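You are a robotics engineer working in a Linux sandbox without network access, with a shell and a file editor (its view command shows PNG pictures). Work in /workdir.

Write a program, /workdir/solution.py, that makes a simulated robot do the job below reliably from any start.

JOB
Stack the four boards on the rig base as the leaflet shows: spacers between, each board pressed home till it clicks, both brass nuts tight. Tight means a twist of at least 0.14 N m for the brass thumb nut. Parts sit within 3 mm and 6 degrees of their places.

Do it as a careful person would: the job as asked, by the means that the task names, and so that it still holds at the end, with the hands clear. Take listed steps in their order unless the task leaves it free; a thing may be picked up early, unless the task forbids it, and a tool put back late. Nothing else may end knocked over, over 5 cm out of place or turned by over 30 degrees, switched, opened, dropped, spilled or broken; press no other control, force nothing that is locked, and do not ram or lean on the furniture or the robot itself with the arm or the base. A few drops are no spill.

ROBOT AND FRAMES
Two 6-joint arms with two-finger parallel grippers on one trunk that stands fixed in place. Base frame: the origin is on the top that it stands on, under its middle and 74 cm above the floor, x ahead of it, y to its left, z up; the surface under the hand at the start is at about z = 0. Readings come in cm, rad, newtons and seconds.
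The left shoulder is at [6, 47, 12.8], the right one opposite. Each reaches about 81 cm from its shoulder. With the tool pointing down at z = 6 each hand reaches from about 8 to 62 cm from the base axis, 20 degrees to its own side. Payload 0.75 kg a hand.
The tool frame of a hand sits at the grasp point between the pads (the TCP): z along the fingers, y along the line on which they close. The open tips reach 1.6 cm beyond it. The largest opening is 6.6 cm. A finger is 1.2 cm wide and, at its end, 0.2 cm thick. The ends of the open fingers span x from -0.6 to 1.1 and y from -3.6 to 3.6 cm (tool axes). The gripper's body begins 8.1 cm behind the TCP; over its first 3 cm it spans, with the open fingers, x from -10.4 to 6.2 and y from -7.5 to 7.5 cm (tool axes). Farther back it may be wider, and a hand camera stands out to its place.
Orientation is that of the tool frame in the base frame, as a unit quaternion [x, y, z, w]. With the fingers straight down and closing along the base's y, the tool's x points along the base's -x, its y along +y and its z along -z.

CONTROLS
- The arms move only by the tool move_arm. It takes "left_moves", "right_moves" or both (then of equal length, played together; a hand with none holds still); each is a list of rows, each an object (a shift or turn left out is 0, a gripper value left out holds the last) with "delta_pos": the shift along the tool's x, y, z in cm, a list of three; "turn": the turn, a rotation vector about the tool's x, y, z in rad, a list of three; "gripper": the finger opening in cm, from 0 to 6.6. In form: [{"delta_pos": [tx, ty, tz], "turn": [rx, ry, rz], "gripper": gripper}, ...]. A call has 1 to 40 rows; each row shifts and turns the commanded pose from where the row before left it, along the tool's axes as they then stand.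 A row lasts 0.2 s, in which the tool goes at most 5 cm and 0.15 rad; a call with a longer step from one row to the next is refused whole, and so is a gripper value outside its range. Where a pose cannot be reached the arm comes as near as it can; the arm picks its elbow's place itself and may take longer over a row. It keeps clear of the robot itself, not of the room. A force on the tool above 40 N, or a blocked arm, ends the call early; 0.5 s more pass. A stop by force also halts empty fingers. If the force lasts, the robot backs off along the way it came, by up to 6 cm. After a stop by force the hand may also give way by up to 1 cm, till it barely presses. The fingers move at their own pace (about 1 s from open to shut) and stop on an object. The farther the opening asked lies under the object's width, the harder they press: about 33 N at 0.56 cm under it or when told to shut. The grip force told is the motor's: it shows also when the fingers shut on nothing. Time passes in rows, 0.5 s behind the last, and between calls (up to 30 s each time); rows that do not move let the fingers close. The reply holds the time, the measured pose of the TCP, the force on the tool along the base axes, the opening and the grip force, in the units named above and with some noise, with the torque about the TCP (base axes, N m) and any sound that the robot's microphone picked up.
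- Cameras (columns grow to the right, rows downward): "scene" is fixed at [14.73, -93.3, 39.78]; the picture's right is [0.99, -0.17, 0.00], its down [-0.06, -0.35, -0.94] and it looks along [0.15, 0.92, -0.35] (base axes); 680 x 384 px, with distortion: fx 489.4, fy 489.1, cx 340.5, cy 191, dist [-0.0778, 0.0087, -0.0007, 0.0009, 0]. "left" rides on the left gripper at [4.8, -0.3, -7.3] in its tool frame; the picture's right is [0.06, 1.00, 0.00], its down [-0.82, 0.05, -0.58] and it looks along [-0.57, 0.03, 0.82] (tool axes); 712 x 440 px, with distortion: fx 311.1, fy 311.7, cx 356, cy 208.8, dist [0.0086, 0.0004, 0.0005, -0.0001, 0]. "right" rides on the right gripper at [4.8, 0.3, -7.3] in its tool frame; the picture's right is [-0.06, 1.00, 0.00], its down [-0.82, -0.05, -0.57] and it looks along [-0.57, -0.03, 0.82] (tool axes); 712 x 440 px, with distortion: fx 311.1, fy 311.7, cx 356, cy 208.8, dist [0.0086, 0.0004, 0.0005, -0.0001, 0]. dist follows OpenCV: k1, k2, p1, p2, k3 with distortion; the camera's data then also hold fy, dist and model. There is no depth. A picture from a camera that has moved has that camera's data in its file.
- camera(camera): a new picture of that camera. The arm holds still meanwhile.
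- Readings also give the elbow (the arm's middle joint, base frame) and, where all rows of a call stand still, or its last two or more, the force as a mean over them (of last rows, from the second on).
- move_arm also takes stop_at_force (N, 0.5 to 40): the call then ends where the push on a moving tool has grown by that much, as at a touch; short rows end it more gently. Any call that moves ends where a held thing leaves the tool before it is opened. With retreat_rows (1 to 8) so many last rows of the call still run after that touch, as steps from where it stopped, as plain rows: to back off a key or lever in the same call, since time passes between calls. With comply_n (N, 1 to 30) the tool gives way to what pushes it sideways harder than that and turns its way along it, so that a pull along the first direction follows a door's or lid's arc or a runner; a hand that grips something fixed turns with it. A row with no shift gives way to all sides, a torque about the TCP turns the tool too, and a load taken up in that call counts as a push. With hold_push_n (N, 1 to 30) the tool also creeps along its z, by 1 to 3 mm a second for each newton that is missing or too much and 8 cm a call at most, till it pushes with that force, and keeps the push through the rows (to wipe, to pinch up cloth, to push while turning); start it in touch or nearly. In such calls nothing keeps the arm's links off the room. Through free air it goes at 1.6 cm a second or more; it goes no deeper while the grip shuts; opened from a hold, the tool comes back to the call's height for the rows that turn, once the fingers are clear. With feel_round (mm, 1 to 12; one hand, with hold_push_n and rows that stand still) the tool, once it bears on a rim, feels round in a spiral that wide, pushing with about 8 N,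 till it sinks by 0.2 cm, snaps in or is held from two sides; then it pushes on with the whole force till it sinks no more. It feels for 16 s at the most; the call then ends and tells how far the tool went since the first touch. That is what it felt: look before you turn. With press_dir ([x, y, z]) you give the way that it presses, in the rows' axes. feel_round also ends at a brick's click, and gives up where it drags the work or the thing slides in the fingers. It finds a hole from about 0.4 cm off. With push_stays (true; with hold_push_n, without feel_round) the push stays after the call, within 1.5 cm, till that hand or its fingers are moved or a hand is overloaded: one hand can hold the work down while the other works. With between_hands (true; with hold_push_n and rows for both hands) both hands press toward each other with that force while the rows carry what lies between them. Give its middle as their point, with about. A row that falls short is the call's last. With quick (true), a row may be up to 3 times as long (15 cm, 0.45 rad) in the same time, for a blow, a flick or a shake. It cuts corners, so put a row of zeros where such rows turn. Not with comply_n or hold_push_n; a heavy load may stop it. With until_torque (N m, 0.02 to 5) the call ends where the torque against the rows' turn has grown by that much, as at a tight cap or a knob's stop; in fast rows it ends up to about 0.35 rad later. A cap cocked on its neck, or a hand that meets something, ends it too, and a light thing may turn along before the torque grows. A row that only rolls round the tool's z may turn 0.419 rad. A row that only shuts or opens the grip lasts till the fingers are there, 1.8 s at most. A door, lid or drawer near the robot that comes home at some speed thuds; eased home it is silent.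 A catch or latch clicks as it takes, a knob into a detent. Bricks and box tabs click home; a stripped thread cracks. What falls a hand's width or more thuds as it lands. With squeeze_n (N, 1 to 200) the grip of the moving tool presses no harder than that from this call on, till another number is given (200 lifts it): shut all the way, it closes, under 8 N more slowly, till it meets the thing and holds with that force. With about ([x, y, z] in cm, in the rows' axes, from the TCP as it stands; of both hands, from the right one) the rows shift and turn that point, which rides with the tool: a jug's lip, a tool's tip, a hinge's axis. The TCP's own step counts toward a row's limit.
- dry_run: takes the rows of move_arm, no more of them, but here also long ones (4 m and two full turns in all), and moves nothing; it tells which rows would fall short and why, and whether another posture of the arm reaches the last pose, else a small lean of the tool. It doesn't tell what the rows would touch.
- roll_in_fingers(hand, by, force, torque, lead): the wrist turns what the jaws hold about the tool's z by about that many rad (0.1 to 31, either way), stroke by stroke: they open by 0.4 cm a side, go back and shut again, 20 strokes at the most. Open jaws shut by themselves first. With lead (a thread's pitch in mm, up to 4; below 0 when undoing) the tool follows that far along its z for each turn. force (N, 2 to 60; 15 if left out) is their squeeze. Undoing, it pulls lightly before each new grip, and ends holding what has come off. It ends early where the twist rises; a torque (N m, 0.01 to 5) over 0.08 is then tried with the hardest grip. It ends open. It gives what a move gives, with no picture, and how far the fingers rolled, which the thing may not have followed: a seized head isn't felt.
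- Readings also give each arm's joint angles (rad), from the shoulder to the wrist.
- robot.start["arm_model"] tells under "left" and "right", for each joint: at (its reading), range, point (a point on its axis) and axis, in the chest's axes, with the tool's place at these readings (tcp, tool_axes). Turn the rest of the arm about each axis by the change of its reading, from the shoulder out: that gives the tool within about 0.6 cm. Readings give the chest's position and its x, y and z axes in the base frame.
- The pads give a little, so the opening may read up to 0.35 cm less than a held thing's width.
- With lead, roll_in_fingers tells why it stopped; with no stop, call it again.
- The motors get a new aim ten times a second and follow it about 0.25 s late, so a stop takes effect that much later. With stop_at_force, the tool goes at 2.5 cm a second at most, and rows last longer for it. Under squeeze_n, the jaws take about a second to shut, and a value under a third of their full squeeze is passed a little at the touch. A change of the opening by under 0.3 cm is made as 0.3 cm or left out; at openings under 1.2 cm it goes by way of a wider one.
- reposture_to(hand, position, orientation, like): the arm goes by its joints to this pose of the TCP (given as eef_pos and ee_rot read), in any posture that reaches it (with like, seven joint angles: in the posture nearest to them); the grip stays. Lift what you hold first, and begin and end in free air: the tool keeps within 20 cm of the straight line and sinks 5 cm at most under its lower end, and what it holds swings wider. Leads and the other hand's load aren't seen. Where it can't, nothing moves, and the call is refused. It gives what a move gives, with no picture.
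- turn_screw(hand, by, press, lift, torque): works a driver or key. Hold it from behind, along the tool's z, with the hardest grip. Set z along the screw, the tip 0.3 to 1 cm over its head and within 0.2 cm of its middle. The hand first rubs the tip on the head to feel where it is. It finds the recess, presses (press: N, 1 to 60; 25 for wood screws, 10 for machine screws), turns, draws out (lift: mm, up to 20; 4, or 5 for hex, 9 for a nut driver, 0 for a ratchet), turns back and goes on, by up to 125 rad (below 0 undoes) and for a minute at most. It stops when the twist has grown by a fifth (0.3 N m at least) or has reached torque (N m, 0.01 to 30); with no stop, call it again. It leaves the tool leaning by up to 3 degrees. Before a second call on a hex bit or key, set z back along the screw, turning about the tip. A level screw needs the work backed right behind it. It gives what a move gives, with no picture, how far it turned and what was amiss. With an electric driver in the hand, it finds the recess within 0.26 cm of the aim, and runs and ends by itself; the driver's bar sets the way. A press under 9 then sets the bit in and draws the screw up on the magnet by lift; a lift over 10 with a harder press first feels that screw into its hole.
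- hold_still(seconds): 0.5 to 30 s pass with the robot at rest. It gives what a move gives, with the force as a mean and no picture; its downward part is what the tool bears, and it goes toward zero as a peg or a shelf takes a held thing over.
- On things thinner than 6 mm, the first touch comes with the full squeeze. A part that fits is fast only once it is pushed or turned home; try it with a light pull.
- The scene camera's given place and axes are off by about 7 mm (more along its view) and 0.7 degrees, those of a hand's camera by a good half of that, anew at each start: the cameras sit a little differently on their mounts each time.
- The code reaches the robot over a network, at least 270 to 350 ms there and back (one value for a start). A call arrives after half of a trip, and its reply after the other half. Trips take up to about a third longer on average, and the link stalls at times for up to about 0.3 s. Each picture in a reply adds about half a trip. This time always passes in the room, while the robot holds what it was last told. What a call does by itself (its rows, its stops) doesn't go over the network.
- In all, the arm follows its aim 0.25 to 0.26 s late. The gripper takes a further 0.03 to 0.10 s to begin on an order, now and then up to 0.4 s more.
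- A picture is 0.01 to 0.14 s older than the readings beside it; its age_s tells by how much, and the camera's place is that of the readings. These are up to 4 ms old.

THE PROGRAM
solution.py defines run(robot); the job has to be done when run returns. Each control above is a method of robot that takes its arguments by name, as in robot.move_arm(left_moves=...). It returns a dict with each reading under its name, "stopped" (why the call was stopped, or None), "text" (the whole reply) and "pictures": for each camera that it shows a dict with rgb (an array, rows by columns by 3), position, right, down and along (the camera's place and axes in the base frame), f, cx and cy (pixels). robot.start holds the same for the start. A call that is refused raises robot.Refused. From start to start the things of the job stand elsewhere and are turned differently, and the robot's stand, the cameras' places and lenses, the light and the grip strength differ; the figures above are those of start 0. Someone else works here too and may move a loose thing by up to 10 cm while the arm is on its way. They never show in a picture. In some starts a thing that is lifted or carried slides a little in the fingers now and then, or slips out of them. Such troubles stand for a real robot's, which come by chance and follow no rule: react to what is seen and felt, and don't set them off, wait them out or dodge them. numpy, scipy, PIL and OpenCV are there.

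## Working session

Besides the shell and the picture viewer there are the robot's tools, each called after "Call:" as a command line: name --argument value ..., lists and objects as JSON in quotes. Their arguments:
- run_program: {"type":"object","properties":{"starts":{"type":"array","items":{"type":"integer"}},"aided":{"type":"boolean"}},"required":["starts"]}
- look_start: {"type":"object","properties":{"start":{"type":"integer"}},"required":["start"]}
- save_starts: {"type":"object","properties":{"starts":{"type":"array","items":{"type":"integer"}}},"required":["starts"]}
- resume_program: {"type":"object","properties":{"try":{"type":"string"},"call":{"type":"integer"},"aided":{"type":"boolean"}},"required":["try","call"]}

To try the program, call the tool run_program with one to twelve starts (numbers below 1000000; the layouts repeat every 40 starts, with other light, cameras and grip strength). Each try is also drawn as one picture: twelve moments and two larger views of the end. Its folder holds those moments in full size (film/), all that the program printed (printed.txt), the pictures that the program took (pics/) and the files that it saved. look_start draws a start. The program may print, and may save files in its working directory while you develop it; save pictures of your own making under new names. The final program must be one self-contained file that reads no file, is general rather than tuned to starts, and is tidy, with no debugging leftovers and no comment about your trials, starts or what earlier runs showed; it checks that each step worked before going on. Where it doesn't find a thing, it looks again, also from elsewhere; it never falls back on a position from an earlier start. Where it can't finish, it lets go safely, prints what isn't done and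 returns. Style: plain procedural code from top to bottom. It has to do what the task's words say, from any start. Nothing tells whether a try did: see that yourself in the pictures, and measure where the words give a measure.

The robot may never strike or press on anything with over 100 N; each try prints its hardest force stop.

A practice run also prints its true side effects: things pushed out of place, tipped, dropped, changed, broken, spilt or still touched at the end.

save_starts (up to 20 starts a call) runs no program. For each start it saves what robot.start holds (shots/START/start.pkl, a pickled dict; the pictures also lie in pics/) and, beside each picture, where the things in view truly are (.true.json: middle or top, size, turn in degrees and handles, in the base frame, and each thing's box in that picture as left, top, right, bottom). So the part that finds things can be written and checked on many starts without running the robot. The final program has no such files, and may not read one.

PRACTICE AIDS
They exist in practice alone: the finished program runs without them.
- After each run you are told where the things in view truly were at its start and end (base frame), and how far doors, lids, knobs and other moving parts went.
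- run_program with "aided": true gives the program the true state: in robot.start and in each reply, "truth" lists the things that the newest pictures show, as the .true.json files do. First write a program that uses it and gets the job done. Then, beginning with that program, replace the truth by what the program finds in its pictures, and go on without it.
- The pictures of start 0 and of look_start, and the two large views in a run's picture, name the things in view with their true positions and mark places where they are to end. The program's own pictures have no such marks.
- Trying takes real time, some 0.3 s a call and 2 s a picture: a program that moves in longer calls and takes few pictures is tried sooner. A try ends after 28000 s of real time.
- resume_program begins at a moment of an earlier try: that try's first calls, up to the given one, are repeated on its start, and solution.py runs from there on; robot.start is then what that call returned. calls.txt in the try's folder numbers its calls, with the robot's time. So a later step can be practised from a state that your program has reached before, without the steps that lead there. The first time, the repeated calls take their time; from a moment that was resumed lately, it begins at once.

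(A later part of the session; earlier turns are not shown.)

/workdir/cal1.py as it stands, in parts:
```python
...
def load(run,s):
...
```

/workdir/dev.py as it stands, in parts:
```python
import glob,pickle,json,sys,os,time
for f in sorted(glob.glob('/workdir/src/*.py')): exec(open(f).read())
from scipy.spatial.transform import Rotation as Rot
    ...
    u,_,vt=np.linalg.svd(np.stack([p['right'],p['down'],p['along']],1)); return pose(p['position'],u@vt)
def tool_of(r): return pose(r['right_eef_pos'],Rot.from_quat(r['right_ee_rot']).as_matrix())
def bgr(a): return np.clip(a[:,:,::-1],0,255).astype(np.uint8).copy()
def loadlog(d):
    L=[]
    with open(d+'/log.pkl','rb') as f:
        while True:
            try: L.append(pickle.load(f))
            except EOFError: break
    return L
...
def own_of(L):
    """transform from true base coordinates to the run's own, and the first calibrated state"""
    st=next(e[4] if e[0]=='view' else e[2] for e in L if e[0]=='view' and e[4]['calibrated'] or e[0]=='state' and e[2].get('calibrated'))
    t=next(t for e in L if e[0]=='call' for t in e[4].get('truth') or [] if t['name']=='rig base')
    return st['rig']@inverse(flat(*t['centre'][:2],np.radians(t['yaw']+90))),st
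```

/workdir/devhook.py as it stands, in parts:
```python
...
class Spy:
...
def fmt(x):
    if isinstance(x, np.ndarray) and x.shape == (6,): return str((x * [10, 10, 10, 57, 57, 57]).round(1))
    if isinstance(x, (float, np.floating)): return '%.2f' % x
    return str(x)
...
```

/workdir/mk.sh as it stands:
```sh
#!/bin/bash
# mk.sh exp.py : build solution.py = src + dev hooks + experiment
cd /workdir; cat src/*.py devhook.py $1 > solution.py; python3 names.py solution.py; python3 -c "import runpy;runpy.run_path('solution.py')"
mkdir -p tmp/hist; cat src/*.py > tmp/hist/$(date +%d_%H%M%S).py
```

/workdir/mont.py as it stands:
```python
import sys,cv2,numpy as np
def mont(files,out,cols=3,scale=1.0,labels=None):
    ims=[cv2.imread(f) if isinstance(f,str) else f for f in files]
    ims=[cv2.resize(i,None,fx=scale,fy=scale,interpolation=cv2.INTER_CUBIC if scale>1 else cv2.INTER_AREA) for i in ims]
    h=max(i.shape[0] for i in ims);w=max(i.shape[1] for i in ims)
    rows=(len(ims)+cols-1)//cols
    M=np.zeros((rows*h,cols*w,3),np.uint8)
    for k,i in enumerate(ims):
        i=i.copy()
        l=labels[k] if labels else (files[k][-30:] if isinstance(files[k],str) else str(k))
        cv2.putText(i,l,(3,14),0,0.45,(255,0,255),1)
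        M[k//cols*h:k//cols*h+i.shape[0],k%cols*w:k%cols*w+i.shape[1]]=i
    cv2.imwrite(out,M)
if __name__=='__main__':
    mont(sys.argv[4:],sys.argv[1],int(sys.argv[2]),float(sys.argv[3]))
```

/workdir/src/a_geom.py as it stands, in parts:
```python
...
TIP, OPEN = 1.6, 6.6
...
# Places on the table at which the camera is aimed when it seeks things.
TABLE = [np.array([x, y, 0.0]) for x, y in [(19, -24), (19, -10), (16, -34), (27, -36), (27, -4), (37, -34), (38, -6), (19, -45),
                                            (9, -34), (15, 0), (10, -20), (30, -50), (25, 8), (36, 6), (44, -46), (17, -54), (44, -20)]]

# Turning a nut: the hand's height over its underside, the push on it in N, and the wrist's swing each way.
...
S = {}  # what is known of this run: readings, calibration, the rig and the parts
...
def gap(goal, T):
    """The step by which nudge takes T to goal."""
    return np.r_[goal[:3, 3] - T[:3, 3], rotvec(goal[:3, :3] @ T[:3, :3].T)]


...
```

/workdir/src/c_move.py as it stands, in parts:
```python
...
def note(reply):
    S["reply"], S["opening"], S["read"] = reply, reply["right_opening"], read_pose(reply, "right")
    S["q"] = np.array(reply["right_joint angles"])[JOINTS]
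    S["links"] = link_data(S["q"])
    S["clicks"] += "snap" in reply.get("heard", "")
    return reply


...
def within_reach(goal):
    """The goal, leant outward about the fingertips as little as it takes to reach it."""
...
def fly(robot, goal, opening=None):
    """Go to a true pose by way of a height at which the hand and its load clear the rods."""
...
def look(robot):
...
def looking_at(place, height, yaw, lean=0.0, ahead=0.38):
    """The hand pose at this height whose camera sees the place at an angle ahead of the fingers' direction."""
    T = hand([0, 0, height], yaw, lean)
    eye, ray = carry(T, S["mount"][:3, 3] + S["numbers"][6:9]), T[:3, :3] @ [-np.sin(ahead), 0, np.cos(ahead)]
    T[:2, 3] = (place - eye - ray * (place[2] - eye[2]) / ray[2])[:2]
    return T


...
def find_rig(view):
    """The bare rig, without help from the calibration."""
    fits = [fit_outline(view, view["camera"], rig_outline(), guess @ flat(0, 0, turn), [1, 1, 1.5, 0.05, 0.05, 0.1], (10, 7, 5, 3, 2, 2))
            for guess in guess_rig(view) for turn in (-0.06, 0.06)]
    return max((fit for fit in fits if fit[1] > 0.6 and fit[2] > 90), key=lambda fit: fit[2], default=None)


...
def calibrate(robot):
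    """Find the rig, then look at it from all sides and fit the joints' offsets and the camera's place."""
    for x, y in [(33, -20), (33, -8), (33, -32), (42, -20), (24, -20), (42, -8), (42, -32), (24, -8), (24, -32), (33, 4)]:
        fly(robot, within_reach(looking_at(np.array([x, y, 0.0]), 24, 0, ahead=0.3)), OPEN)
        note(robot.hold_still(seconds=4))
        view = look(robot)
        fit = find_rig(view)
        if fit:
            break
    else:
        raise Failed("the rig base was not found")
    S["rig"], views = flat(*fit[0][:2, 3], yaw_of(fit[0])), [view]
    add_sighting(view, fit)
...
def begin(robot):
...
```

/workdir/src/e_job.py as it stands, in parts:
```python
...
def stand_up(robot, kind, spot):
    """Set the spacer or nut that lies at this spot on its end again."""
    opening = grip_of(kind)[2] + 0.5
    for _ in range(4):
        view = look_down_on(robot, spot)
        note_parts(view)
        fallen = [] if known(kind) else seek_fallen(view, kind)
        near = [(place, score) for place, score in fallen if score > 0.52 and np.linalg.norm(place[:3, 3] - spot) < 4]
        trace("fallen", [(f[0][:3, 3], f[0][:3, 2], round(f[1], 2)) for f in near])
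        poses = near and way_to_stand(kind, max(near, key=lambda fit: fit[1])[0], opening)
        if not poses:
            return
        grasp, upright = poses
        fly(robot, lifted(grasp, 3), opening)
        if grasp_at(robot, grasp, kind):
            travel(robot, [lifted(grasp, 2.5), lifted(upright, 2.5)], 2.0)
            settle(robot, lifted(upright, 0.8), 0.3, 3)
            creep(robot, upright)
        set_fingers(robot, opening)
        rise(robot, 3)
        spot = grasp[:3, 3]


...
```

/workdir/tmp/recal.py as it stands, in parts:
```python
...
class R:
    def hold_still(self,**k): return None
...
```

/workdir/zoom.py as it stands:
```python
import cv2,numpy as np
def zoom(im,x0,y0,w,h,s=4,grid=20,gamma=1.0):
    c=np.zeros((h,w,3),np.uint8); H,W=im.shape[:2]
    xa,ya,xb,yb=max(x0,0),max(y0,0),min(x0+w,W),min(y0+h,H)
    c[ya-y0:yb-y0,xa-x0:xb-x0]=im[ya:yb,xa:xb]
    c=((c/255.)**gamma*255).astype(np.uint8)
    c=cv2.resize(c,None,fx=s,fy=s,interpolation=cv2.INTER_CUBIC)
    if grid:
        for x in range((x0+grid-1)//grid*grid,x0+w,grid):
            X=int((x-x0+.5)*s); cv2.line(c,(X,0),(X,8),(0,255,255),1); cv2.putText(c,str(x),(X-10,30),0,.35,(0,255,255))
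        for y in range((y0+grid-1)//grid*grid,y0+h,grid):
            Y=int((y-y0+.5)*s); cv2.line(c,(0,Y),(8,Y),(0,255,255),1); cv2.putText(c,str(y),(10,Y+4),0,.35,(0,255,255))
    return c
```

```bash
cd /workdir && python3 - <<'E'
import sys; sys.path.insert(0,'/workdir')
from dev import *
for d in sorted(glob.glob('runs/027*'))[:6]+sorted(glob.glob('runs/025*'))[:3]:
    C=[]
    with open(d+'/log.pkl','rb') as f:
        while len(C)<8:
            e=pickle.load(f)
            if e[0]=='call': C.append(e)
    i=[k for k,e in enumerate(C) if e[2]=='hold_still'][0]
    rig=lambda e:[(t['centre'],t['yaw']) for t in e[4].get('truth',[]) if t['name']=='rig base']
    print(d[5:],C[i-1][4]['clock'],C[i-1][4]['right_eef_pos'],C[i][4]['right_eef_pos'],np.round(np.subtract(C[i][4]['right_joint angles'],C[i-1][4]['right_joint angles'])*1000),rig(C[i-1]),rig(C[i+1]))
E
grep -l "hold_still" exp/*.py tmp/hist/*.py | head -3; grep -h -B3 -A2 "hold_still" exp/*.py | head -30 | cut -c1-170
```

```text
027_start114 2.9 [28.19, -20.15, 23.72] [28.16, -20.18, 23.72] [ 0. -2.  0.  1.  0.  0.  0.] [([30.5, -17.0, 4.8], -90.0)] [([30.5, -17.0, 4.8], -90.0)]
027_start141 2.5 [28.01, -20.18, 23.73] [28.05, -20.11, 23.78] [ 0.  0.  0. -2.  0.  0.  0.] [([35.5, -22.0, 4.8], -90.0)] [([35.5, -22.0, 4.8], -90.0)]
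027_start183 3.2 [27.96, -20.04, 23.61] [28.02, -20.0, 23.67] [ 0.  0.  0. -3. -2.  0.  0.] [([35.5, -22.0, 4.8], -90.0)] [([35.5, -22.0, 4.8], -90.0)]
027_start220 2.7 [28.01, -20.38, 23.58] [28.06, -20.33, 23.67] [ 2.  0.  0. -3.  0.  0.  0.] [([35.5, -22.0, 4.8], -90.0)] [([35.5, -22.0, 4.8], -90.0)]
027_start262 2.8 [28.25, -20.43, 23.67] [28.25, -20.45, 23.6] [ 2.  0.  0.  1. -3.  0.  1.] [] []
027_start303 3.0 [27.99, -20.28, 23.57] [28.03, -20.23, 23.65] [ 0.  0.  0. -3.  0.  0.  0.] [([35.5, -22.0, 4.8], -90.0)] [([35.5, -22.0, 4.8], -90.0)]
025_start10 2.3 [28.2, -20.3, 23.68] [28.22, -20.27, 23.73] [ 0.  0.  0. -1.  0.  0.  1.] [([35.5, -22.0, 4.8], -90.0)] [([35.5, -22.0, 4.8], -90.0)]
025_start12 2.6 [28.26, -20.2, 23.72] [28.26, -20.2, 23.62] [ 0.  1.  0.  2. -2.  0.  0.] [] []
025_start13 7.6 [28.29, -20.06, 23.71] [28.31, -20.01, 23.75] [ 0.  2.  0. -1.  0. -2.  0.] [] []
exp/e1.py
tmp/hist/25_152831.py
tmp/hist/25_160327.py
        fly(robot,within_reach(looking_at(np.array([x,y,1.5]),24,0,ahead=.17))); look(robot)
    S['tag']='creep'
    for i in range(2):
        note(robot.hold_still(seconds=.5)); 
        if i==0: look(robot)
    try: print(robot.dry_run(right_moves=[{'delta_pos':[-30,0,0]}]))
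```

```bash
cd /workdir && python3 - <<'E'
s=open('src/a_geom.py').read()
a=s.index('TABLE = '); b=s.index('\n\n',a)
s=s[:a]+'''TABLE = [np.array([x, y, 0.0]) for x, y in [
    (19, -24), (19, -10), (16, -34), (27, -36), (27, -4), (37, -34), (38, -6), (19, -45), (9, -34), (15, 0), (10, -20), (30, -50),
    (25, 8), (36, 6), (44, -46), (17, -54), (44, -20), (25, -44), (25, -55), (47, -5), (48, -35), (28, -26), (36, -14), (38, -45)]]'''+s[b:]
open('src/a_geom.py','w').write(s)
s=open('src/e_job.py').read()
s=s.replace('''    fallen = []
    for places, least in ((S["missed"][::-1], 0.75), (TABLE, 0.4)):
''','''    fallen, last = [], (S["missed"] or TABLE[:1])[-1]
    for places, least in ((S["missed"][::-1], 0.75), (sorted(TABLE, key=lambda place: np.linalg.norm(place - last)), 0.4)):
''')
open('src/e_job.py','w').write(s)
E
cat > exp/e16.py <<'E'

def run(robot):
    global ROBOT
    robot = ROBOT = Spy(robot); begin(robot)
    fly(robot, within_reach(looking_at(np.array([33, -20, 0.0]), 24, 0, ahead=0.3)), OPEN)
    V = []
    for k in range(7):
        V.append((S['reply']['clock'], look(robot))); note(robot.hold_still(seconds=0.5))
    F = [find_rig(v)[0] for _, v in V]
    for (t, v), f in zip(V, F): print(t, fmt(gap(f, F[-1])))
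E
./mk.sh exp/e16.py
```

```text
undefined: [] unused: ['copy', 'own', 'restore', 'time']
```

Call:
run_program --starts '[114]' --aided true

```text
start 114: the program ran to its end; ended at 16 s after 15 calls; force stops 0; side effects: none; picture: runs/030_start114/film.png
truly, at the start (base frame, cm): nylon spacer middle [23.3, -7.5, 0.8], turned -113.0 degrees; nylon spacer middle [17.8, -0.8, 0.8], turned -62.0 degrees; nylon spacer middle [13.2, -5.9, 0.8], turned 14.0 degrees; green rig board middle [36.3, -35.4, 1.1], turned -89.0 degrees; red rig board middle [29.4, -2.4, 1.1], turned -95.0 degrees; blue rig board middle [26.5, -37.2, 1.1], turned -87.0 degrees; white rig board middle [38.1, 0.5, 1.1], turned -84.0 degrees; brass thumb nut middle [21.6, -12.4, 0.9], turned -110.0 degrees; brass thumb nut middle [22.1, -19.0, 0.9], turned -59.0 degrees; thumb nut middle [23.0, 41.2, 11.4], turned -90.0 degrees; cage lid middle [23.0, 34.0, 11.5], turned -90.0 degrees; processor card middle [23.0, 38.2, 6.6], turned -90.0 degrees; leaflet middle [59.0, 34.0, 13.3], turned -90.0 degrees; card stand middle [22.0, 49.0, 2.2], turned -90.0 degrees; card cage middle [23.0, 34.0, 5.8], turned -90.0 degrees; black cartridge middle [22.0, -62.6, 0.9], turned -84.0 degrees
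truly, at the end (base frame, cm): nylon spacer middle [23.3, -7.5, 0.8], turned -113.0 degrees; nylon spacer middle [23.8, -28.3, 0.8], turned -121.0 degrees; nylon spacer middle [17.8, -0.8, 0.8], turned -62.0 degrees; nylon spacer middle [13.2, -5.9, 0.8], turned 14.0 degrees; green rig board middle [36.3, -35.4, 1.1], turned -89.0 degrees; red rig board middle [29.4, -2.4, 1.1], turned -95.0 degrees; blue rig board middle [26.5, -37.2, 1.1], turned -87.0 degrees; white rig board middle [38.1, 0.5, 1.1], turned -84.0 degrees; brass thumb nut middle [21.6, -12.4, 0.9], turned -110.0 degrees; brass thumb nut middle [22.1, -19.0, 0.9], turned -59.0 degrees; thumb nut middle [23.0, 41.2, 11.4], turned -90.0 degrees; rig base middle [30.5, -17.0, 4.8], turned -90.0 degrees; cage lid middle [23.0, 34.0, 11.5], turned -90.0 degrees; processor card middle [23.0, 38.2, 6.6], turned -90.0 degrees; leaflet middle [59.0, 34.0, 13.3], turned -90.0 degrees; leaflet middle [54.9, -15.4, 13.3], turned -84.0 degrees
2.9 [-0.4 -0.1 -0.2  0.   0.2 -0. ]
4.7 [-0.4 -0.1 -0.1 -0.1  0.2 -0. ]
6.5 [-0.4 -0.1 -0.2 -0.1  0.1 -0. ]
8.3 [-0.4 -0.1 -0.3 -0.   0.  -0. ]
10.2 [-0.3 -0.1 -0.3 -0.  -0.  -0. ]
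11.9 [ 0.  0.  0. -0.  0. -0.]
13.7 [0. 0. 0. 0. 0. 0.]
```

```bash
cd /workdir && sed -i '/note(robot.hold_still(seconds=4))/d' src/c_move.py && ./mk.sh exp/none.py
```

```text
undefined: [] unused: ['copy', 'own', 'restore', 'time']
```

Call:
run_program --starts '[601,642,684,727,768,799,831,872,918,954,985,1027]' --aided true

```text
start 601: the program ran to its end; ended at 961 s after 488 calls; force stops 0; side effects: none; picture: runs/031_start601/film.png
truly, at the start (base frame, cm): nylon spacer middle [23.7, -26.5, 0.8], turned -57.0 degrees; nylon spacer middle [26.8, -22.6, 0.8], turned -101.0 degrees; nylon spacer middle [15.4, -19.8, 0.8], turned -123.0 degrees; nylon spacer middle [18.7, -34.0, 0.8], turned -76.0 degrees; nylon spacer middle [27.3, -6.3, 0.8], turned -83.0 degrees; nylon spacer middle [24.7, -38.8, 0.8], turned 152.0 degrees; nylon spacer middle [24.2, -1.7, 0.8], turned 99.0 degrees; nylon spacer middle [20.4, -37.7, 0.8], turned -97.0 degrees; green rig board middle [43.1, -37.2, 1.1], turned 48.0 degrees; red rig board middle [34.6, -5.3, 1.1], turned -70.0 degrees; blue rig board middle [32.6, -38.4, 1.1], turned -88.0 degrees; white rig board middle [44.2, -2.5, 1.1], turned -99.0 degrees; brass thumb nut middle [26.3, -17.9, 0.9], turned -106.0 degrees; brass thumb nut middle [20.8, -19.6, 0.9], turned -84.0 degrees; red tray middle [28.3, 11.4, 1.3], turned -90.0 degrees; thumb nut middle [28.0, 21.8, 11.4], turned -90.0 degrees
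truly, at the end (base frame, cm): nylon spacer middle [34.7, -26.1, 7.7], turned -103.0 degrees; nylon spacer middle [34.7, -26.1, 2.6], turned -143.0 degrees; nylon spacer middle [34.7, -26.2, 4.3], turned 36.0 degrees; nylon spacer middle [34.8, -26.1, 6.0], turned -133.0 degrees; green rig board middle [35.4, -21.9, 3.5], turned -91.0 degrees; red rig board middle [35.4, -21.9, 5.2], turned -91.0 degrees; blue rig board middle [35.4, -21.9, 6.9], turned -91.0 degrees; white rig board middle [35.4, -21.9, 8.6], turned -91.0 degrees; brass thumb nut middle [34.7, -26.1, 9.5], turned -104.0 degrees; brass thumb nut middle [34.9, -17.7, 9.5], turned -146.0 degrees; thumb nut middle [28.0, 36.2, 11.4], turned -90.0 degrees; cage lid middle [28.0, 29.0, 11.5], turned -90.0 degrees; card stand middle [27.0, 44.0, 2.2], turned -90.0 degrees; thumb nut middle [28.0, 21.8, 11.4], turned -90.0 degrees; card cage middle [28.0, 29.0, 5.8], turned -90.0 degrees; rig base middle [35.4, -21.9, 4.8], turned -91.0 degrees
The four boards are stacked and clicked home, and both nuts are tight.

start 642: the program ran to its end; ended at 994 s after 505 calls; force stops 0; side effects: none; picture: runs/031_start642/film.png
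truly, at the start (base frame, cm): nylon spacer middle [24.0, -14.7, 0.8], turned -81.0 degrees; nylon spacer middle [28.7, -31.6, 0.8], turned -103.0 degrees; nylon spacer middle [25.3, -11.4, 0.8], turned -74.0 degrees; nylon spacer middle [20.9, -33.0, 0.8], turned -113.0 degrees; nylon spacer middle [37.9, -10.3, 0.8], turned -63.0 degrees; nylon spacer middle [16.4, -27.5, 0.8], turned -91.0 degrees; nylon spacer middle [18.1, -11.4, 0.8], turned -66.0 degrees; nylon spacer middle [17.5, -42.5, 0.8], turned 17.0 degrees; green rig board middle [46.6, -40.4, 1.1], turned -90.0 degrees; red rig board middle [33.5, -2.7, 1.1], turned -94.0 degrees; blue rig board middle [37.1, -37.3, 1.1], turned -59.0 degrees; white rig board middle [45.0, -6.4, 1.1], turned 110.0 degrees; brass thumb nut middle [20.9, -19.1, 0.9], turned 61.0 degrees; brass thumb nut middle [22.5, -24.2, 0.9], turned -100.0 degrees; thumb nut middle [28.0, 36.2, 11.4], turned -90.0 degrees; card stand middle [27.0, 44.0, 2.2], turned -90.0 degrees
truly, at the end (base frame, cm): nylon spacer middle [34.8, -26.1, 4.3], turned -128.0 degrees; nylon spacer middle [34.8, -26.1, 6.0], turned -155.0 degrees; nylon spacer middle [34.9, -26.2, 2.6], turned 26.0 degrees; nylon spacer middle [34.8, -26.2, 7.7], turned -137.0 degrees; green rig board middle [35.5, -22.0, 3.5], turned -90.0 degrees; red rig board middle [35.5, -22.0, 5.2], turned -91.0 degrees; blue rig board middle [35.5, -22.0, 6.9], turned -91.0 degrees; white rig board middle [35.5, -22.0, 8.6], turned -91.0 degrees; brass thumb nut middle [34.9, -17.7, 9.5], turned 0.0 degrees; brass thumb nut middle [34.9, -26.1, 9.5], turned -154.0 degrees; thumb nut middle [28.0, 36.2, 11.4], turned -90.0 degrees; card stand middle [27.0, 44.0, 2.2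], turned -90.0 degrees; cage lid middle [28.0, 29.0, 11.5], turned -90.0 degrees; card cage middle [28.0, 29.0, 5.8], turned -90.0 degrees; thumb nut middle [28.0, 21.8, 11.4], turned -90.0 degrees; rig base middle [35.5, -22.0, 4.8], turned -90.0 degrees
The four boards are stacked and clicked home, and both nuts are tight.

start 684: the program ran to its end; ended at 1008 s after 538 calls; force stops 0; side effects: none; picture: runs/031_start684/film.png
truly, at the start (base frame, cm): nylon spacer middle [21.6, -20.3, 0.8], turned -58.0 degrees; nylon spacer middle [29.7, -41.2, 0.8], turned -119.0 degrees; nylon spacer middle [27.5, -19.4, 0.8], turned -74.0 degrees; nylon spacer middle [26.5, -36.5, 0.8], turned -71.0 degrees; nylon spacer middle [24.2, -12.3, 0.8], turned -93.0 degrees; nylon spacer middle [37.9, -50.5, 0.8], turned -113.0 degrees; nylon spacer middle [38.0, 0.5, 0.8], turned 108.0 degrees; nylon spacer middle [29.1, -48.1, 0.8], turned 179.0 degrees; green rig board middle [45.9, -43.7, 1.1], turned -97.0 degrees; red rig board middle [35.0, -10.4, 1.1], turned -106.0 degrees; blue rig board middle [36.0, -41.8, 1.1], turned -86.0 degrees; white rig board middle [46.5, -13.7, 1.1], turned -95.0 degrees; brass thumb nut middle [27.4, -25.2, 0.9], turned -106.0 degrees; brass thumb nut middle [22.6, -25.3, 0.9], turned -78.0 degrees; thumb nut middle [28.0, 16.8, 11.4], turned -90.0 degrees; red tray middle [28.3, 6.4, 1.3], turned -90.0 degrees
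truly, at the end (base frame, cm): nylon spacer middle [34.8, -31.1, 2.6], turned -138.0 degrees; nylon spacer middle [35.0, -22.7, 4.3], turned -69.0 degrees; nylon spacer middle [34.8, -31.1, 6.0], turned -96.0 degrees; nylon spacer middle [34.8, -31.1, 7.7], turned -155.0 degrees; nylon spacer middle [35.0, -22.7, 6.0], turned 48.0 degrees; nylon spacer middle [34.8, -31.1, 4.3], turned 179.0 degrees; green rig board middle [35.5, -26.9, 3.5], turned -91.0 degrees; red rig board middle [35.5, -26.9, 5.2], turned -91.0 degrees; blue rig board middle [35.5, -26.9, 6.9], turned -91.0 degrees; white rig board middle [35.5, -26.9, 8.6], turned -91.0 degrees; brass thumb nut middle [34.9, -31.1, 9.5], turned -121.0 degrees; brass thumb nut middle [35.0, -22.7, 9.5], turned -152.0 degrees; thumb nut middle [28.0, 31.2, 11.4], turned -90.0 degrees; cage lid middle [28.0, 24.0, 11.5], turned -90.0 degrees; card stand middle [27.0, 39.0, 2.2], turned -90.0 degrees; program card middle [28.0, 22.6, 6.6], turned -90.0 degrees
The four boards are stacked and clicked home, and both nuts are tight.

start 727: the program ran to its end; ended at 997 s after 526 calls; force stops 0; side effects: none; picture: runs/031_start727/film.png
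truly, at the start (base frame, cm): nylon spacer middle [13.7, -16.7, 0.8], turned -113.0 degrees; nylon spacer middle [16.9, -27.0, 0.8], turned -83.0 degrees; nylon spacer middle [13.6, -12.3, 0.8], turned -85.0 degrees; nylon spacer middle [13.3, -23.1, 0.8], turned -114.0 degrees; nylon spacer middle [18.4, -1.1, 0.8], turned -70.0 degrees; nylon spacer middle [21.6, -28.9, 0.8], turned -111.0 degrees; nylon spacer middle [16.5, -8.4, 0.8], turned -81.0 degrees; nylon spacer middle [11.3, -34.7, 0.8], turned -82.0 degrees; green rig board middle [36.8, -32.2, 1.1], turned -88.0 degrees; red rig board middle [28.6, -1.7, 1.1], turned -100.0 degrees; blue rig board middle [28.5, -32.0, 1.1], turned -87.0 degrees; white rig board middle [36.7, 3.9, 1.1], turned -88.0 degrees; brass thumb nut middle [19.4, -12.9, 0.9], turned -66.0 degrees; brass thumb nut middle [18.0, -21.5, 0.9], turned -89.0 degrees; thumb nut middle [23.0, 41.2, 11.4], turned -90.0 degrees; cage lid middle [23.0, 34.0, 11.5], turned -90.0 degrees
truly, at the end (base frame, cm): nylon spacer middle [29.9, -21.2, 6.0], turned 177.0 degrees; nylon spacer middle [29.9, -12.7, 4.3], turned -135.0 degrees; nylon spacer middle [29.9, -21.1, 7.7], turned -164.0 degrees; nylon spacer middle [29.9, -12.7, 6.0], turned 178.0 degrees; nylon spacer middle [29.9, -21.2, 2.6], turned 169.0 degrees; nylon spacer middle [29.9, -21.1, 4.3], turned -155.0 degrees; nylon spacer middle [29.9, -12.7, 7.7], turned -146.0 degrees; green rig board middle [30.5, -16.9, 3.5], turned -90.0 degrees; red rig board middle [30.5, -16.9, 5.2], turned -90.0 degrees; blue rig board middle [30.5, -16.9, 6.9], turned -90.0 degrees; white rig board middle [30.5, -16.9, 8.6], turned -90.0 degrees; brass thumb nut middle [29.9, -21.1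, 9.5], turned -89.0 degrees; brass thumb nut middle [29.8, -12.7, 9.5], turned -151.0 degrees; thumb nut middle [23.0, 41.2, 11.4], turned -90.0 degrees; cage lid middle [23.0, 34.0, 11.5], turned -90.0 degrees; processor card middle [23.0, 38.2, 6.6], turned -90.0 degrees
The four boards are stacked and clicked home, and both nuts are tight.

start 768: the program ran to its end; ended at 1018 s after 526 calls; force stops 0; side effects: none; picture: runs/031_start768/film.png
truly, at the start (base frame, cm): nylon spacer middle [29.0, -42.3, 0.8], turned -101.0 degrees; nylon spacer middle [26.8, -7.1, 0.8], turned -128.0 degrees; green rig board middle [45.8, -34.1, 1.1], turned -89.0 degrees; red rig board middle [32.6, -11.0, 1.1], turned -97.0 degrees; blue rig board middle [35.7, -42.1, 1.1], turned -90.0 degrees; white rig board middle [46.8, -16.0, 1.1], turned -85.0 degrees; brass thumb nut middle [26.0, -26.6, 0.9], turned -74.0 degrees; brass thumb nut middle [21.4, -28.2, 0.9], turned 152.0 degrees; thumb nut middle [28.0, 31.2, 11.4], turned -90.0 degrees; card stand middle [27.0, 39.0, 2.2], turned -90.0 degrees; cage lid middle [28.0, 24.0, 11.5], turned -90.0 degrees; card cage middle [28.0, 24.0, 5.8], turned -90.0 degrees; thumb nut middle [28.0, 16.8, 11.4], turned -90.0 degrees; leaflet middle [64.0, 24.0, 13.3], turned -90.0 degrees; rig base middle [35.5, -27.0, 4.8], turned -90.0 degrees; leaflet middle [63.0, -30.9, 13.3], turned -92.0 degrees
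truly, at the end (base frame, cm): green rig board middle [35.4, -27.0, 3.5], turned -92.0 degrees; red rig board middle [35.4, -27.0, 5.2], turned -92.0 degrees; blue rig board middle [35.4, -27.0, 6.9], turned -92.0 degrees; white rig board middle [35.4, -27.0, 8.6], turned -92.0 degrees; brass thumb nut middle [34.9, -22.8, 9.5], turned -91.0 degrees; brass thumb nut middle [34.7, -31.2, 9.5], turned 98.0 degrees; thumb nut middle [28.0, 31.2, 11.4], turned -90.0 degrees; card stand middle [27.0, 39.0, 2.2], turned -90.0 degrees; cage lid middle [28.0, 24.0, 11.5], turned -90.0 degrees; rig base middle [35.4, -27.0, 4.8], turned -92.0 degrees; card cage middle [28.0, 24.0, 5.8], turned -90.0 degrees; thumb nut middle [28.0, 16.8, 11.4], turned -90.0 degrees; leaflet middle [64.0, 24.0, 13.3], turned -90.0 degrees; leaflet middle [63.0, -30.9, 13.3], turned -92.0 degrees; black cartridge middle [27.0, -72.6, 0.9], turned -84.0 degrees
The four boards are stacked and clicked home, and both nuts are tight.

start 799: the program ran to its end; ended at 970 s after 512 calls; force stops 0; side effects: none; picture: runs/031_start799/film.png
truly, at the start (base frame, cm): nylon spacer middle [30.9, -12.7, 0.8], turned 30.0 degrees; nylon spacer middle [21.7, -13.3, 0.8], turned -60.0 degrees; nylon spacer middle [20.1, -5.0, 0.8], turned -107.0 degrees; nylon spacer middle [24.6, -36.5, 0.8], turned -109.0 degrees; green rig board middle [43.3, -37.7, 1.1], turned -95.0 degrees; red rig board middle [33.9, -3.9, 1.1], turned -90.0 degrees; blue rig board middle [34.1, -39.9, 1.1], turned -77.0 degrees; white rig board middle [42.4, -5.9, 1.1], turned -98.0 degrees; brass thumb nut middle [26.2, -19.5, 0.9], turned -73.0 degrees; brass thumb nut middle [21.5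, -23.9, 0.9], turned -82.0 degrees; cage lid middle [28.0, 29.0, 11.5], turned -90.0 degrees; card stand middle [27.0, 44.0, 2.2], turned -90.0 degrees; rig base middle [35.5, -22.0, 4.8], turned -90.0 degrees; thumb nut middle [28.0, 21.8, 11.4], turned -90.0 degrees; card cage middle [28.0, 29.0, 5.8], turned -90.0 degrees; leaflet middle [64.0, 29.0, 13.3], turned -90.0 degrees
truly, at the end (base frame, cm): nylon spacer middle [34.6, -25.9, 4.3], turned -135.0 degrees; nylon spacer middle [34.6, -25.9, 6.0], turned -117.0 degrees; green rig board middle [35.4, -21.8, 3.5], turned -92.0 degrees; red rig board middle [35.4, -21.8, 5.2], turned -92.0 degrees; blue rig board middle [35.4, -21.8, 6.9], turned -92.0 degrees; white rig board middle [35.4, -21.8, 8.6], turned -92.0 degrees; brass thumb nut middle [34.9, -17.5, 9.5], turned -73.0 degrees; brass thumb nut middle [34.6, -25.9, 9.5], turned -152.0 degrees; cage lid middle [28.0, 29.0, 11.5], turned -90.0 degrees; card stand middle [27.0, 44.0, 2.2], turned -90.0 degrees; rig base middle [35.4, -21.8, 4.8], turned -92.0 degrees; thumb nut middle [28.0, 21.8, 11.4], turned -90.0 degrees; card cage middle [28.0, 29.0, 5.8], turned -90.0 degrees; leaflet middle [64.0, 29.0, 13.3], turned -90.0 degrees; leaflet middle [59.5, -24.4, 13.3], turned -95.0 degrees; black cartridge middle [27.0, -67.6, 0.9], turned -84.0 degrees
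The four boards are stacked and clicked home, and both nuts are tight.

start 831: the program ran to its end; ended at 1059 s after 543 calls; force stops 0; side effects: none; picture: runs/031_start831/film.png
truly, at the start (base frame, cm): nylon spacer middle [21.8, -45.9, 0.8], turned -116.0 degrees; green rig board middle [36.9, -37.4, 1.1], turned -77.0 degrees; red rig board middle [27.8, -5.0, 1.1], turned -97.0 degrees; blue rig board middle [27.5, -40.4, 1.1], turned -93.0 degrees; white rig board middle [39.7, -1.8, 1.1], turned -77.0 degrees; brass thumb nut middle [16.2, -19.2, 0.9], turned -99.0 degrees; brass thumb nut middle [20.8, -23.1, 0.9], turned 171.0 degrees; thumb nut middle [23.0, 36.2, 11.4], turned -90.0 degrees; cage lid middle [23.0, 29.0, 11.5], turned -90.0 degrees; processor card middle [23.0, 33.2, 6.6], turned -90.0 degrees; new card middle [23.0, 30.4, 6.6], turned -90.0 degrees; leaflet middle [59.0, 29.0, 13.3], turned -90.0 degrees; card stand middle [22.0, 44.0, 2.2], turned -90.0 degrees; program card middle [23.0, 27.6, 6.6], turned -90.0 degrees; thumb nut middle [23.0, 21.8, 11.4], turned -90.0 degrees; leaflet middle [58.4, -24.1, 13.3], turned -89.0 degrees
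truly, at the end (base frame, cm): nylon spacer middle [29.9, -26.1, 6.0], turned -168.0 degrees; nylon spacer middle [29.9, -26.1, 4.3], turned -174.0 degrees; nylon spacer middle [29.9, -26.1, 7.7], turned -169.0 degrees; nylon spacer middle [29.9, -26.2, 2.6], turned -122.0 degrees; green rig board middle [30.5, -21.9, 3.5], turned -90.0 degrees; red rig board middle [30.5, -21.9, 5.2], turned -90.0 degrees; blue rig board middle [30.5, -21.9, 6.9], turned -90.0 degrees; white rig board middle [30.5, -21.9, 8.6], turned -90.0 degrees; brass thumb nut middle [29.9, -26.1, 9.5], turned -170.0 degrees; brass thumb nut middle [29.9, -17.7, 9.5], turned 159.0 degrees; thumb nut middle [23.0, 36.2, 11.4], turned -90.0 degrees; rig base middle [30.5, -21.9, 4.8], turned -90.0 degrees; cage lid middle [23.0, 29.0, 11.5], turned -90.0 degrees; processor card middle [23.0, 33.2, 6.6], turned -90.0 degrees; new card middle [23.0, 30.4, 6.6], turned -90.0 degrees; leaflet middle [59.0, 29.0, 13.3], turned -90.0 degrees
The four boards are stacked and clicked home, and both nuts are tight.

start 872: the program ran to its end; ended at 377 s after 209 calls; force stops 0; side effects: none; picture: runs/031_start872/film.png
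truly, at the start (base frame, cm): nylon spacer middle [23.7, -7.3, 0.8], turned -120.0 degrees; nylon spacer middle [19.7, -15.5, 0.8], turned -75.0 degrees; nylon spacer middle [11.5, -15.8, 0.8], turned 136.0 degrees; nylon spacer middle [19.6, -26.4, 0.8], turned -114.0 degrees; nylon spacer middle [15.1, -2.3, 0.8], turned -59.0 degrees; nylon spacer middle [13.7, 0.8, 0.8], turned -120.0 degrees; nylon spacer middle [16.8, -40.6, 0.8], turned -79.0 degrees; green rig board middle [41.2, -36.1, 1.1], turned -122.0 degrees; red rig board middle [27.6, 2.0, 1.1], turned -86.0 degrees; blue rig board middle [30.3, -38.1, 1.1], turned -91.0 degrees; white rig board middle [40.9, 1.3, 1.1], turned -69.0 degrees; brass thumb nut middle [15.7, -16.8, 0.9], turned 162.0 degrees; brass thumb nut middle [17.1, -10.8, 0.9], turned -83.0 degrees; thumb nut middle [23.0, 41.2, 11.4], turned -90.0 degrees; cage lid middle [23.0, 34.0, 11.5], turned -90.0 degrees; leaflet middle [59.0, 34.0, 13.3], turned -90.0 degrees
truly, at the end (base frame, cm): nylon spacer middle [29.9, -21.1, 2.6], turned 150.0 degrees; nylon spacer middle [19.7, -15.5, 0.8], turned -75.0 degrees; nylon spacer middle [11.5, -15.8, 0.8], turned 136.0 degrees; nylon spacer middle [29.9, -21.2, 4.3], turned -136.0 degrees; nylon spacer middle [13.7, 0.8, 0.8], turned -120.0 degrees; nylon spacer middle [29.9, -12.8, 4.3], turned -86.0 degrees; green rig board middle [30.5, -17.0, 3.5], turned -90.0 degrees; red rig board middle [24.2, -16.7, 1.7], turned -93.0 degrees; blue rig board middle [30.3, -38.1, 1.1], turned -91.0 degrees; white rig board middle [40.9, 1.3, 1.1], turned -69.0 degrees; brass thumb nut middle [15.7, -16.8, 0.9], turned 162.0 degrees; brass thumb nut middle [17.1, -10.8, 0.9], turned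 -83.0 degrees; thumb nut middle [23.0, 41.2, 11.4], turned -90.0 degrees; cage lid middle [23.0, 34.0, 11.5], turned -90.0 degrees; leaflet middle [59.0, 34.0, 13.3], turned -90.0 degrees; rig base middle [30.5, -17.0, 4.8], turned -90.0 degrees
Stopped, because no red was found. Not done: red board, spacer on the right rod, spacer on the left rod, blue board, spacer on the right rod, spacer on the left rod, white board, nut on the right rod, nut on the left rod

start 918: the program ran to its end; ended at 999 s after 497 calls; force stops 0; side effects: none; picture: runs/031_start918/film.png
truly, at the start (base frame, cm): nylon spacer middle [12.1, -23.9, 0.8], turned -39.0 degrees; nylon spacer middle [16.7, -27.6, 0.8], turned -102.0 degrees; nylon spacer middle [17.1, -14.9, 0.8], turned -82.0 degrees; nylon spacer middle [21.6, -31.9, 0.8], turned -98.0 degrees; nylon spacer middle [16.6, -2.8, 0.8], turned -102.0 degrees; nylon spacer middle [22.1, -28.3, 0.8], turned -67.0 degrees; nylon spacer middle [20.8, -7.9, 0.8], turned -59.0 degrees; nylon spacer middle [31.3, -47.2, 0.8], turned -79.0 degrees; green rig board middle [37.0, -40.3, 1.1], turned -87.0 degrees; red rig board middle [27.2, -4.3, 1.1], turned -92.0 degrees; blue rig board middle [27.2, -39.3, 1.1], turned -97.0 degrees; white rig board middle [37.7, -7.8, 1.1], turned -83.0 degrees; brass thumb nut middle [16.3, -19.4, 0.9], turned -77.0 degrees; brass thumb nut middle [21.6, -21.9, 0.9], turned -87.0 degrees; red tray middle [23.3, 11.4, 1.3], turned -90.0 degrees; thumb nut middle [23.0, 21.8, 11.4], turned -90.0 degrees
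truly, at the end (base frame, cm): nylon spacer middle [29.9, -26.1, 6.0], turned -167.0 degrees; nylon spacer middle [29.8, -26.1, 7.7], turned 180.0 degrees; nylon spacer middle [29.9, -26.1, 4.3], turned -91.0 degrees; green rig board middle [30.5, -21.9, 3.5], turned -91.0 degrees; red rig board middle [30.5, -21.9, 5.2], turned -91.0 degrees; blue rig board middle [30.5, -21.9, 6.9], turned -90.0 degrees; white rig board middle [30.5, -21.9, 8.6], turned -90.0 degrees; brass thumb nut middle [29.9, -17.7, 9.5], turned -163.0 degrees; brass thumb nut middle [29.9, -26.1, 9.5], turned -90.0 degrees; cage lid middle [23.0, 29.0, 11.5], turned -90.0 degrees; thumb nut middle [23.0, 21.8, 11.4], turned -90.0 degrees; card cage middle [23.0, 29.0, 5.8], turned -90.0 degrees; rig base middle [30.5, -21.9, 4.8], turned -91.0 degrees; leaflet middle [59.0, 29.0, 13.3], turned -90.0 degrees; leaflet middle [55.4, -18.6, 13.3], turned -99.0 degrees; red tray middle [23.3, 11.4, 1.3], turned -90.0 degrees
The four boards are stacked and clicked home, and both nuts are tight.

start 954: the program ran to its end; ended at 1055 s after 543 calls; force stops 0; side effects: none; picture: runs/031_start954/film.png
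truly, at the start (base frame, cm): nylon spacer middle [23.4, -7.5, 0.8], turned -113.0 degrees; nylon spacer middle [23.8, -28.3, 0.8], turned -121.0 degrees; nylon spacer middle [17.8, -0.8, 0.8], turned -62.0 degrees; nylon spacer middle [13.2, -5.9, 0.8], turned 14.0 degrees; green rig board middle [36.3, -35.4, 1.1], turned -89.0 degrees; red rig board middle [29.4, -2.4, 1.1], turned -95.0 degrees; blue rig board middle [26.6, -37.1, 1.1], turned -86.0 degrees; white rig board middle [38.1, 0.5, 1.1], turned -84.0 degrees; brass thumb nut middle [21.6, -12.4, 0.9], turned -110.0 degrees; brass thumb nut middle [22.1, -19.0, 0.9], turned -59.0 degrees; thumb nut middle [23.0, 41.2, 11.4], turned -90.0 degrees; cage lid middle [23.0, 34.0, 11.5], turned -90.0 degrees; processor card middle [23.0, 38.2, 6.6], turned -90.0 degrees; new card middle [23.0, 35.4, 6.6], turned -90.0 degrees; leaflet middle [59.0, 34.0, 13.3], turned -90.0 degrees; program card middle [23.0, 32.6, 6.6], turned -90.0 degrees
truly, at the end (base frame, cm): nylon spacer middle [29.2, -21.1, 2.6], turned 132.0 degrees; nylon spacer middle [29.2, -21.1, 6.0], turned -130.0 degrees; nylon spacer middle [29.2, -21.1, 4.3], turned -178.0 degrees; nylon spacer middle [29.2, -21.1, 7.7], turned -126.0 degrees; green rig board middle [30.2, -17.0, 3.5], turned -95.0 degrees; red rig board middle [30.2, -17.0, 5.2], turned -95.0 degrees; blue rig board middle [30.2, -17.0, 6.9], turned -95.0 degrees; white rig board middle [30.2, -17.0, 8.6], turned -95.0 degrees; brass thumb nut middle [30.0, -12.7, 9.5], turned -113.0 degrees; brass thumb nut middle [29.2, -21.1, 9.5], turned -82.0 degrees; thumb nut middle [23.0, 41.2, 11.4], turned -90.0 degrees; cage lid middle [23.0, 34.0, 11.5], turned -90.0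 degrees; processor card middle [23.0, 38.2, 6.6], turned -90.0 degrees; new card middle [23.0, 35.4, 6.6], turned -90.0 degrees; leaflet middle [59.0, 34.0, 13.3], turned -90.0 degrees; program card middle [23.0, 32.6, 6.6], turned -90.0 degrees
The four boards are stacked and clicked home, and both nuts are tight.

start 985: the program ran to its end; ended at 1057 s after 535 calls; force stops 0; side effects: none; picture: runs/031_start985/film.png
truly, at the start (base frame, cm): nylon spacer middle [27.8, -6.6, 0.8], turned -56.0 degrees; nylon spacer middle [20.9, -20.0, 0.8], turned -74.0 degrees; nylon spacer middle [19.1, -9.0, 0.8], turned 101.0 degrees; nylon spacer middle [21.6, -26.7, 0.8], turned -103.0 degrees; nylon spacer middle [39.0, -0.4, 0.8], turned -58.0 degrees; nylon spacer middle [25.8, -28.7, 0.8], turned -97.0 degrees; nylon spacer middle [23.6, 3.5, 0.8], turned -80.0 degrees; nylon spacer middle [31.6, -37.0, 0.8], turned -78.0 degrees; green rig board middle [41.0, -27.9, 1.1], turned -89.0 degrees; red rig board middle [32.3, 8.5, 1.1], turned -97.0 degrees; blue rig board middle [32.4, -26.7, 1.1], turned 101.0 degrees; white rig board middle [43.5, 7.8, 1.1], turned -84.0 degrees; brass thumb nut middle [25.7, -10.1, 0.9], turned -87.0 degrees; brass thumb nut middle [22.9, -15.5, 0.9], turned -106.0 degrees; black cartridge middle [27.0, -57.6, 0.9], turned -84.0 degrees; red tray middle [28.3, 21.4, 1.3], turned -90.0 degrees
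truly, at the end (base frame, cm): nylon spacer middle [34.8, -16.2, 7.7], turned -60.0 degrees; nylon spacer middle [34.9, -16.2, 6.0], turned -135.0 degrees; nylon spacer middle [34.8, -7.8, 7.7], turned 32.0 degrees; nylon spacer middle [34.9, -7.8, 6.0], turned -135.0 degrees; nylon spacer middle [34.9, -16.1, 2.6], turned -89.0 degrees; nylon spacer middle [34.9, -7.7, 2.6], turned -135.0 degrees; nylon spacer middle [34.9, -7.8, 4.3], turned -148.0 degrees; nylon spacer middle [34.8, -16.2, 4.3], turned -90.0 degrees; green rig board middle [35.5, -12.0, 3.5], turned -90.0 degrees; red rig board middle [35.5, -12.0, 5.2], turned -90.0 degrees; blue rig board middle [35.5, -12.0, 6.9], turned -90.0 degrees; white rig board middle [35.5, -12.0, 8.6], turned -90.0 degrees; brass thumb nut middle [34.9, -16.2, 9.5], turned -90.0 degrees; brass thumb nut middle [34.9, -7.8, 9.5], turned -165.0 degrees; cage lid middle [28.0, 39.0, 11.5], turned -90.0 degrees; thumb nut middle [28.0, 31.8, 11.4], turned -90.0 degrees
The four boards are stacked and clicked home, and both nuts are tight.

start 1027: the program ran to its end; ended at 1017 s after 487 calls; force stops 1, the hardest at 54 N; side effects: none; picture: runs/031_start1027/film.png
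truly, at the start (base frame, cm): nylon spacer middle [18.1, -13.2, 0.8], turned -116.0 degrees; nylon spacer middle [27.6, -22.7, 0.8], turned -123.0 degrees; nylon spacer middle [17.1, -7.9, 0.8], turned -117.0 degrees; nylon spacer middle [17.4, -24.9, 0.8], turned 171.0 degrees; nylon spacer middle [22.2, 6.7, 0.8], turned 64.0 degrees; nylon spacer middle [13.7, -20.4, 0.8], turned -61.0 degrees; nylon spacer middle [23.5, -1.9, 0.8], turned -110.0 degrees; nylon spacer middle [16.8, -31.7, 0.8], turned -72.0 degrees; green rig board middle [45.1, -25.5, 1.1], turned -87.0 degrees; red rig board middle [34.2, 4.9, 1.1], turned -86.0 degrees; blue rig board middle [33.5, -32.8, 1.1], turned -120.0 degrees; white rig board middle [42.0, 5.5, 1.1], turned -94.0 degrees; brass thumb nut middle [25.7, -7.9, 0.9], turned -94.0 degrees; brass thumb nut middle [26.4, -12.3, 0.9], turned -95.0 degrees; rig base middle [35.5, -12.0, 4.8], turned -90.0 degrees; black cartridge middle [27.0, -57.6, 0.9], turned -84.0 degrees
truly, at the end (base frame, cm): nylon spacer middle [25.4, -11.5, 4.3], turned -151.0 degrees; nylon spacer middle [27.4, -19.6, 2.6], turned -159.0 degrees; nylon spacer middle [27.4, -19.6, 7.7], turned -174.0 degrees; nylon spacer middle [27.4, -19.6, 6.0], turned 123.0 degrees; nylon spacer middle [27.4, -19.6, 4.3], turned 13.0 degrees; nylon spacer middle [25.4, -11.5, 7.7], turned -123.0 degrees; nylon spacer middle [25.5, -11.5, 2.6], turned -166.0 degrees; nylon spacer middle [25.5, -11.5, 6.0], turned -140.0 degrees; green rig board middle [27.0, -15.4, 3.5], turned -76.0 degrees; red rig board middle [27.0, -15.4, 5.2], turned -76.0 degrees; blue rig board middle [27.0, -15.4, 6.9], turned -76.0 degrees; white rig board middle [27.0, -15.4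, 8.6], turned -76.0 degrees; brass thumb nut middle [27.4, -19.6, 9.5], turned 135.0 degrees; brass thumb nut middle [25.5, -11.4, 9.9], turned -88.0 degrees; cage lid middle [28.0, 39.0, 11.5], turned -90.0 degrees; thumb nut middle [28.0, 31.8, 11.4], turned -90.0 degrees
Stopped, because no nut was found. Not done: nut on the left rod
```

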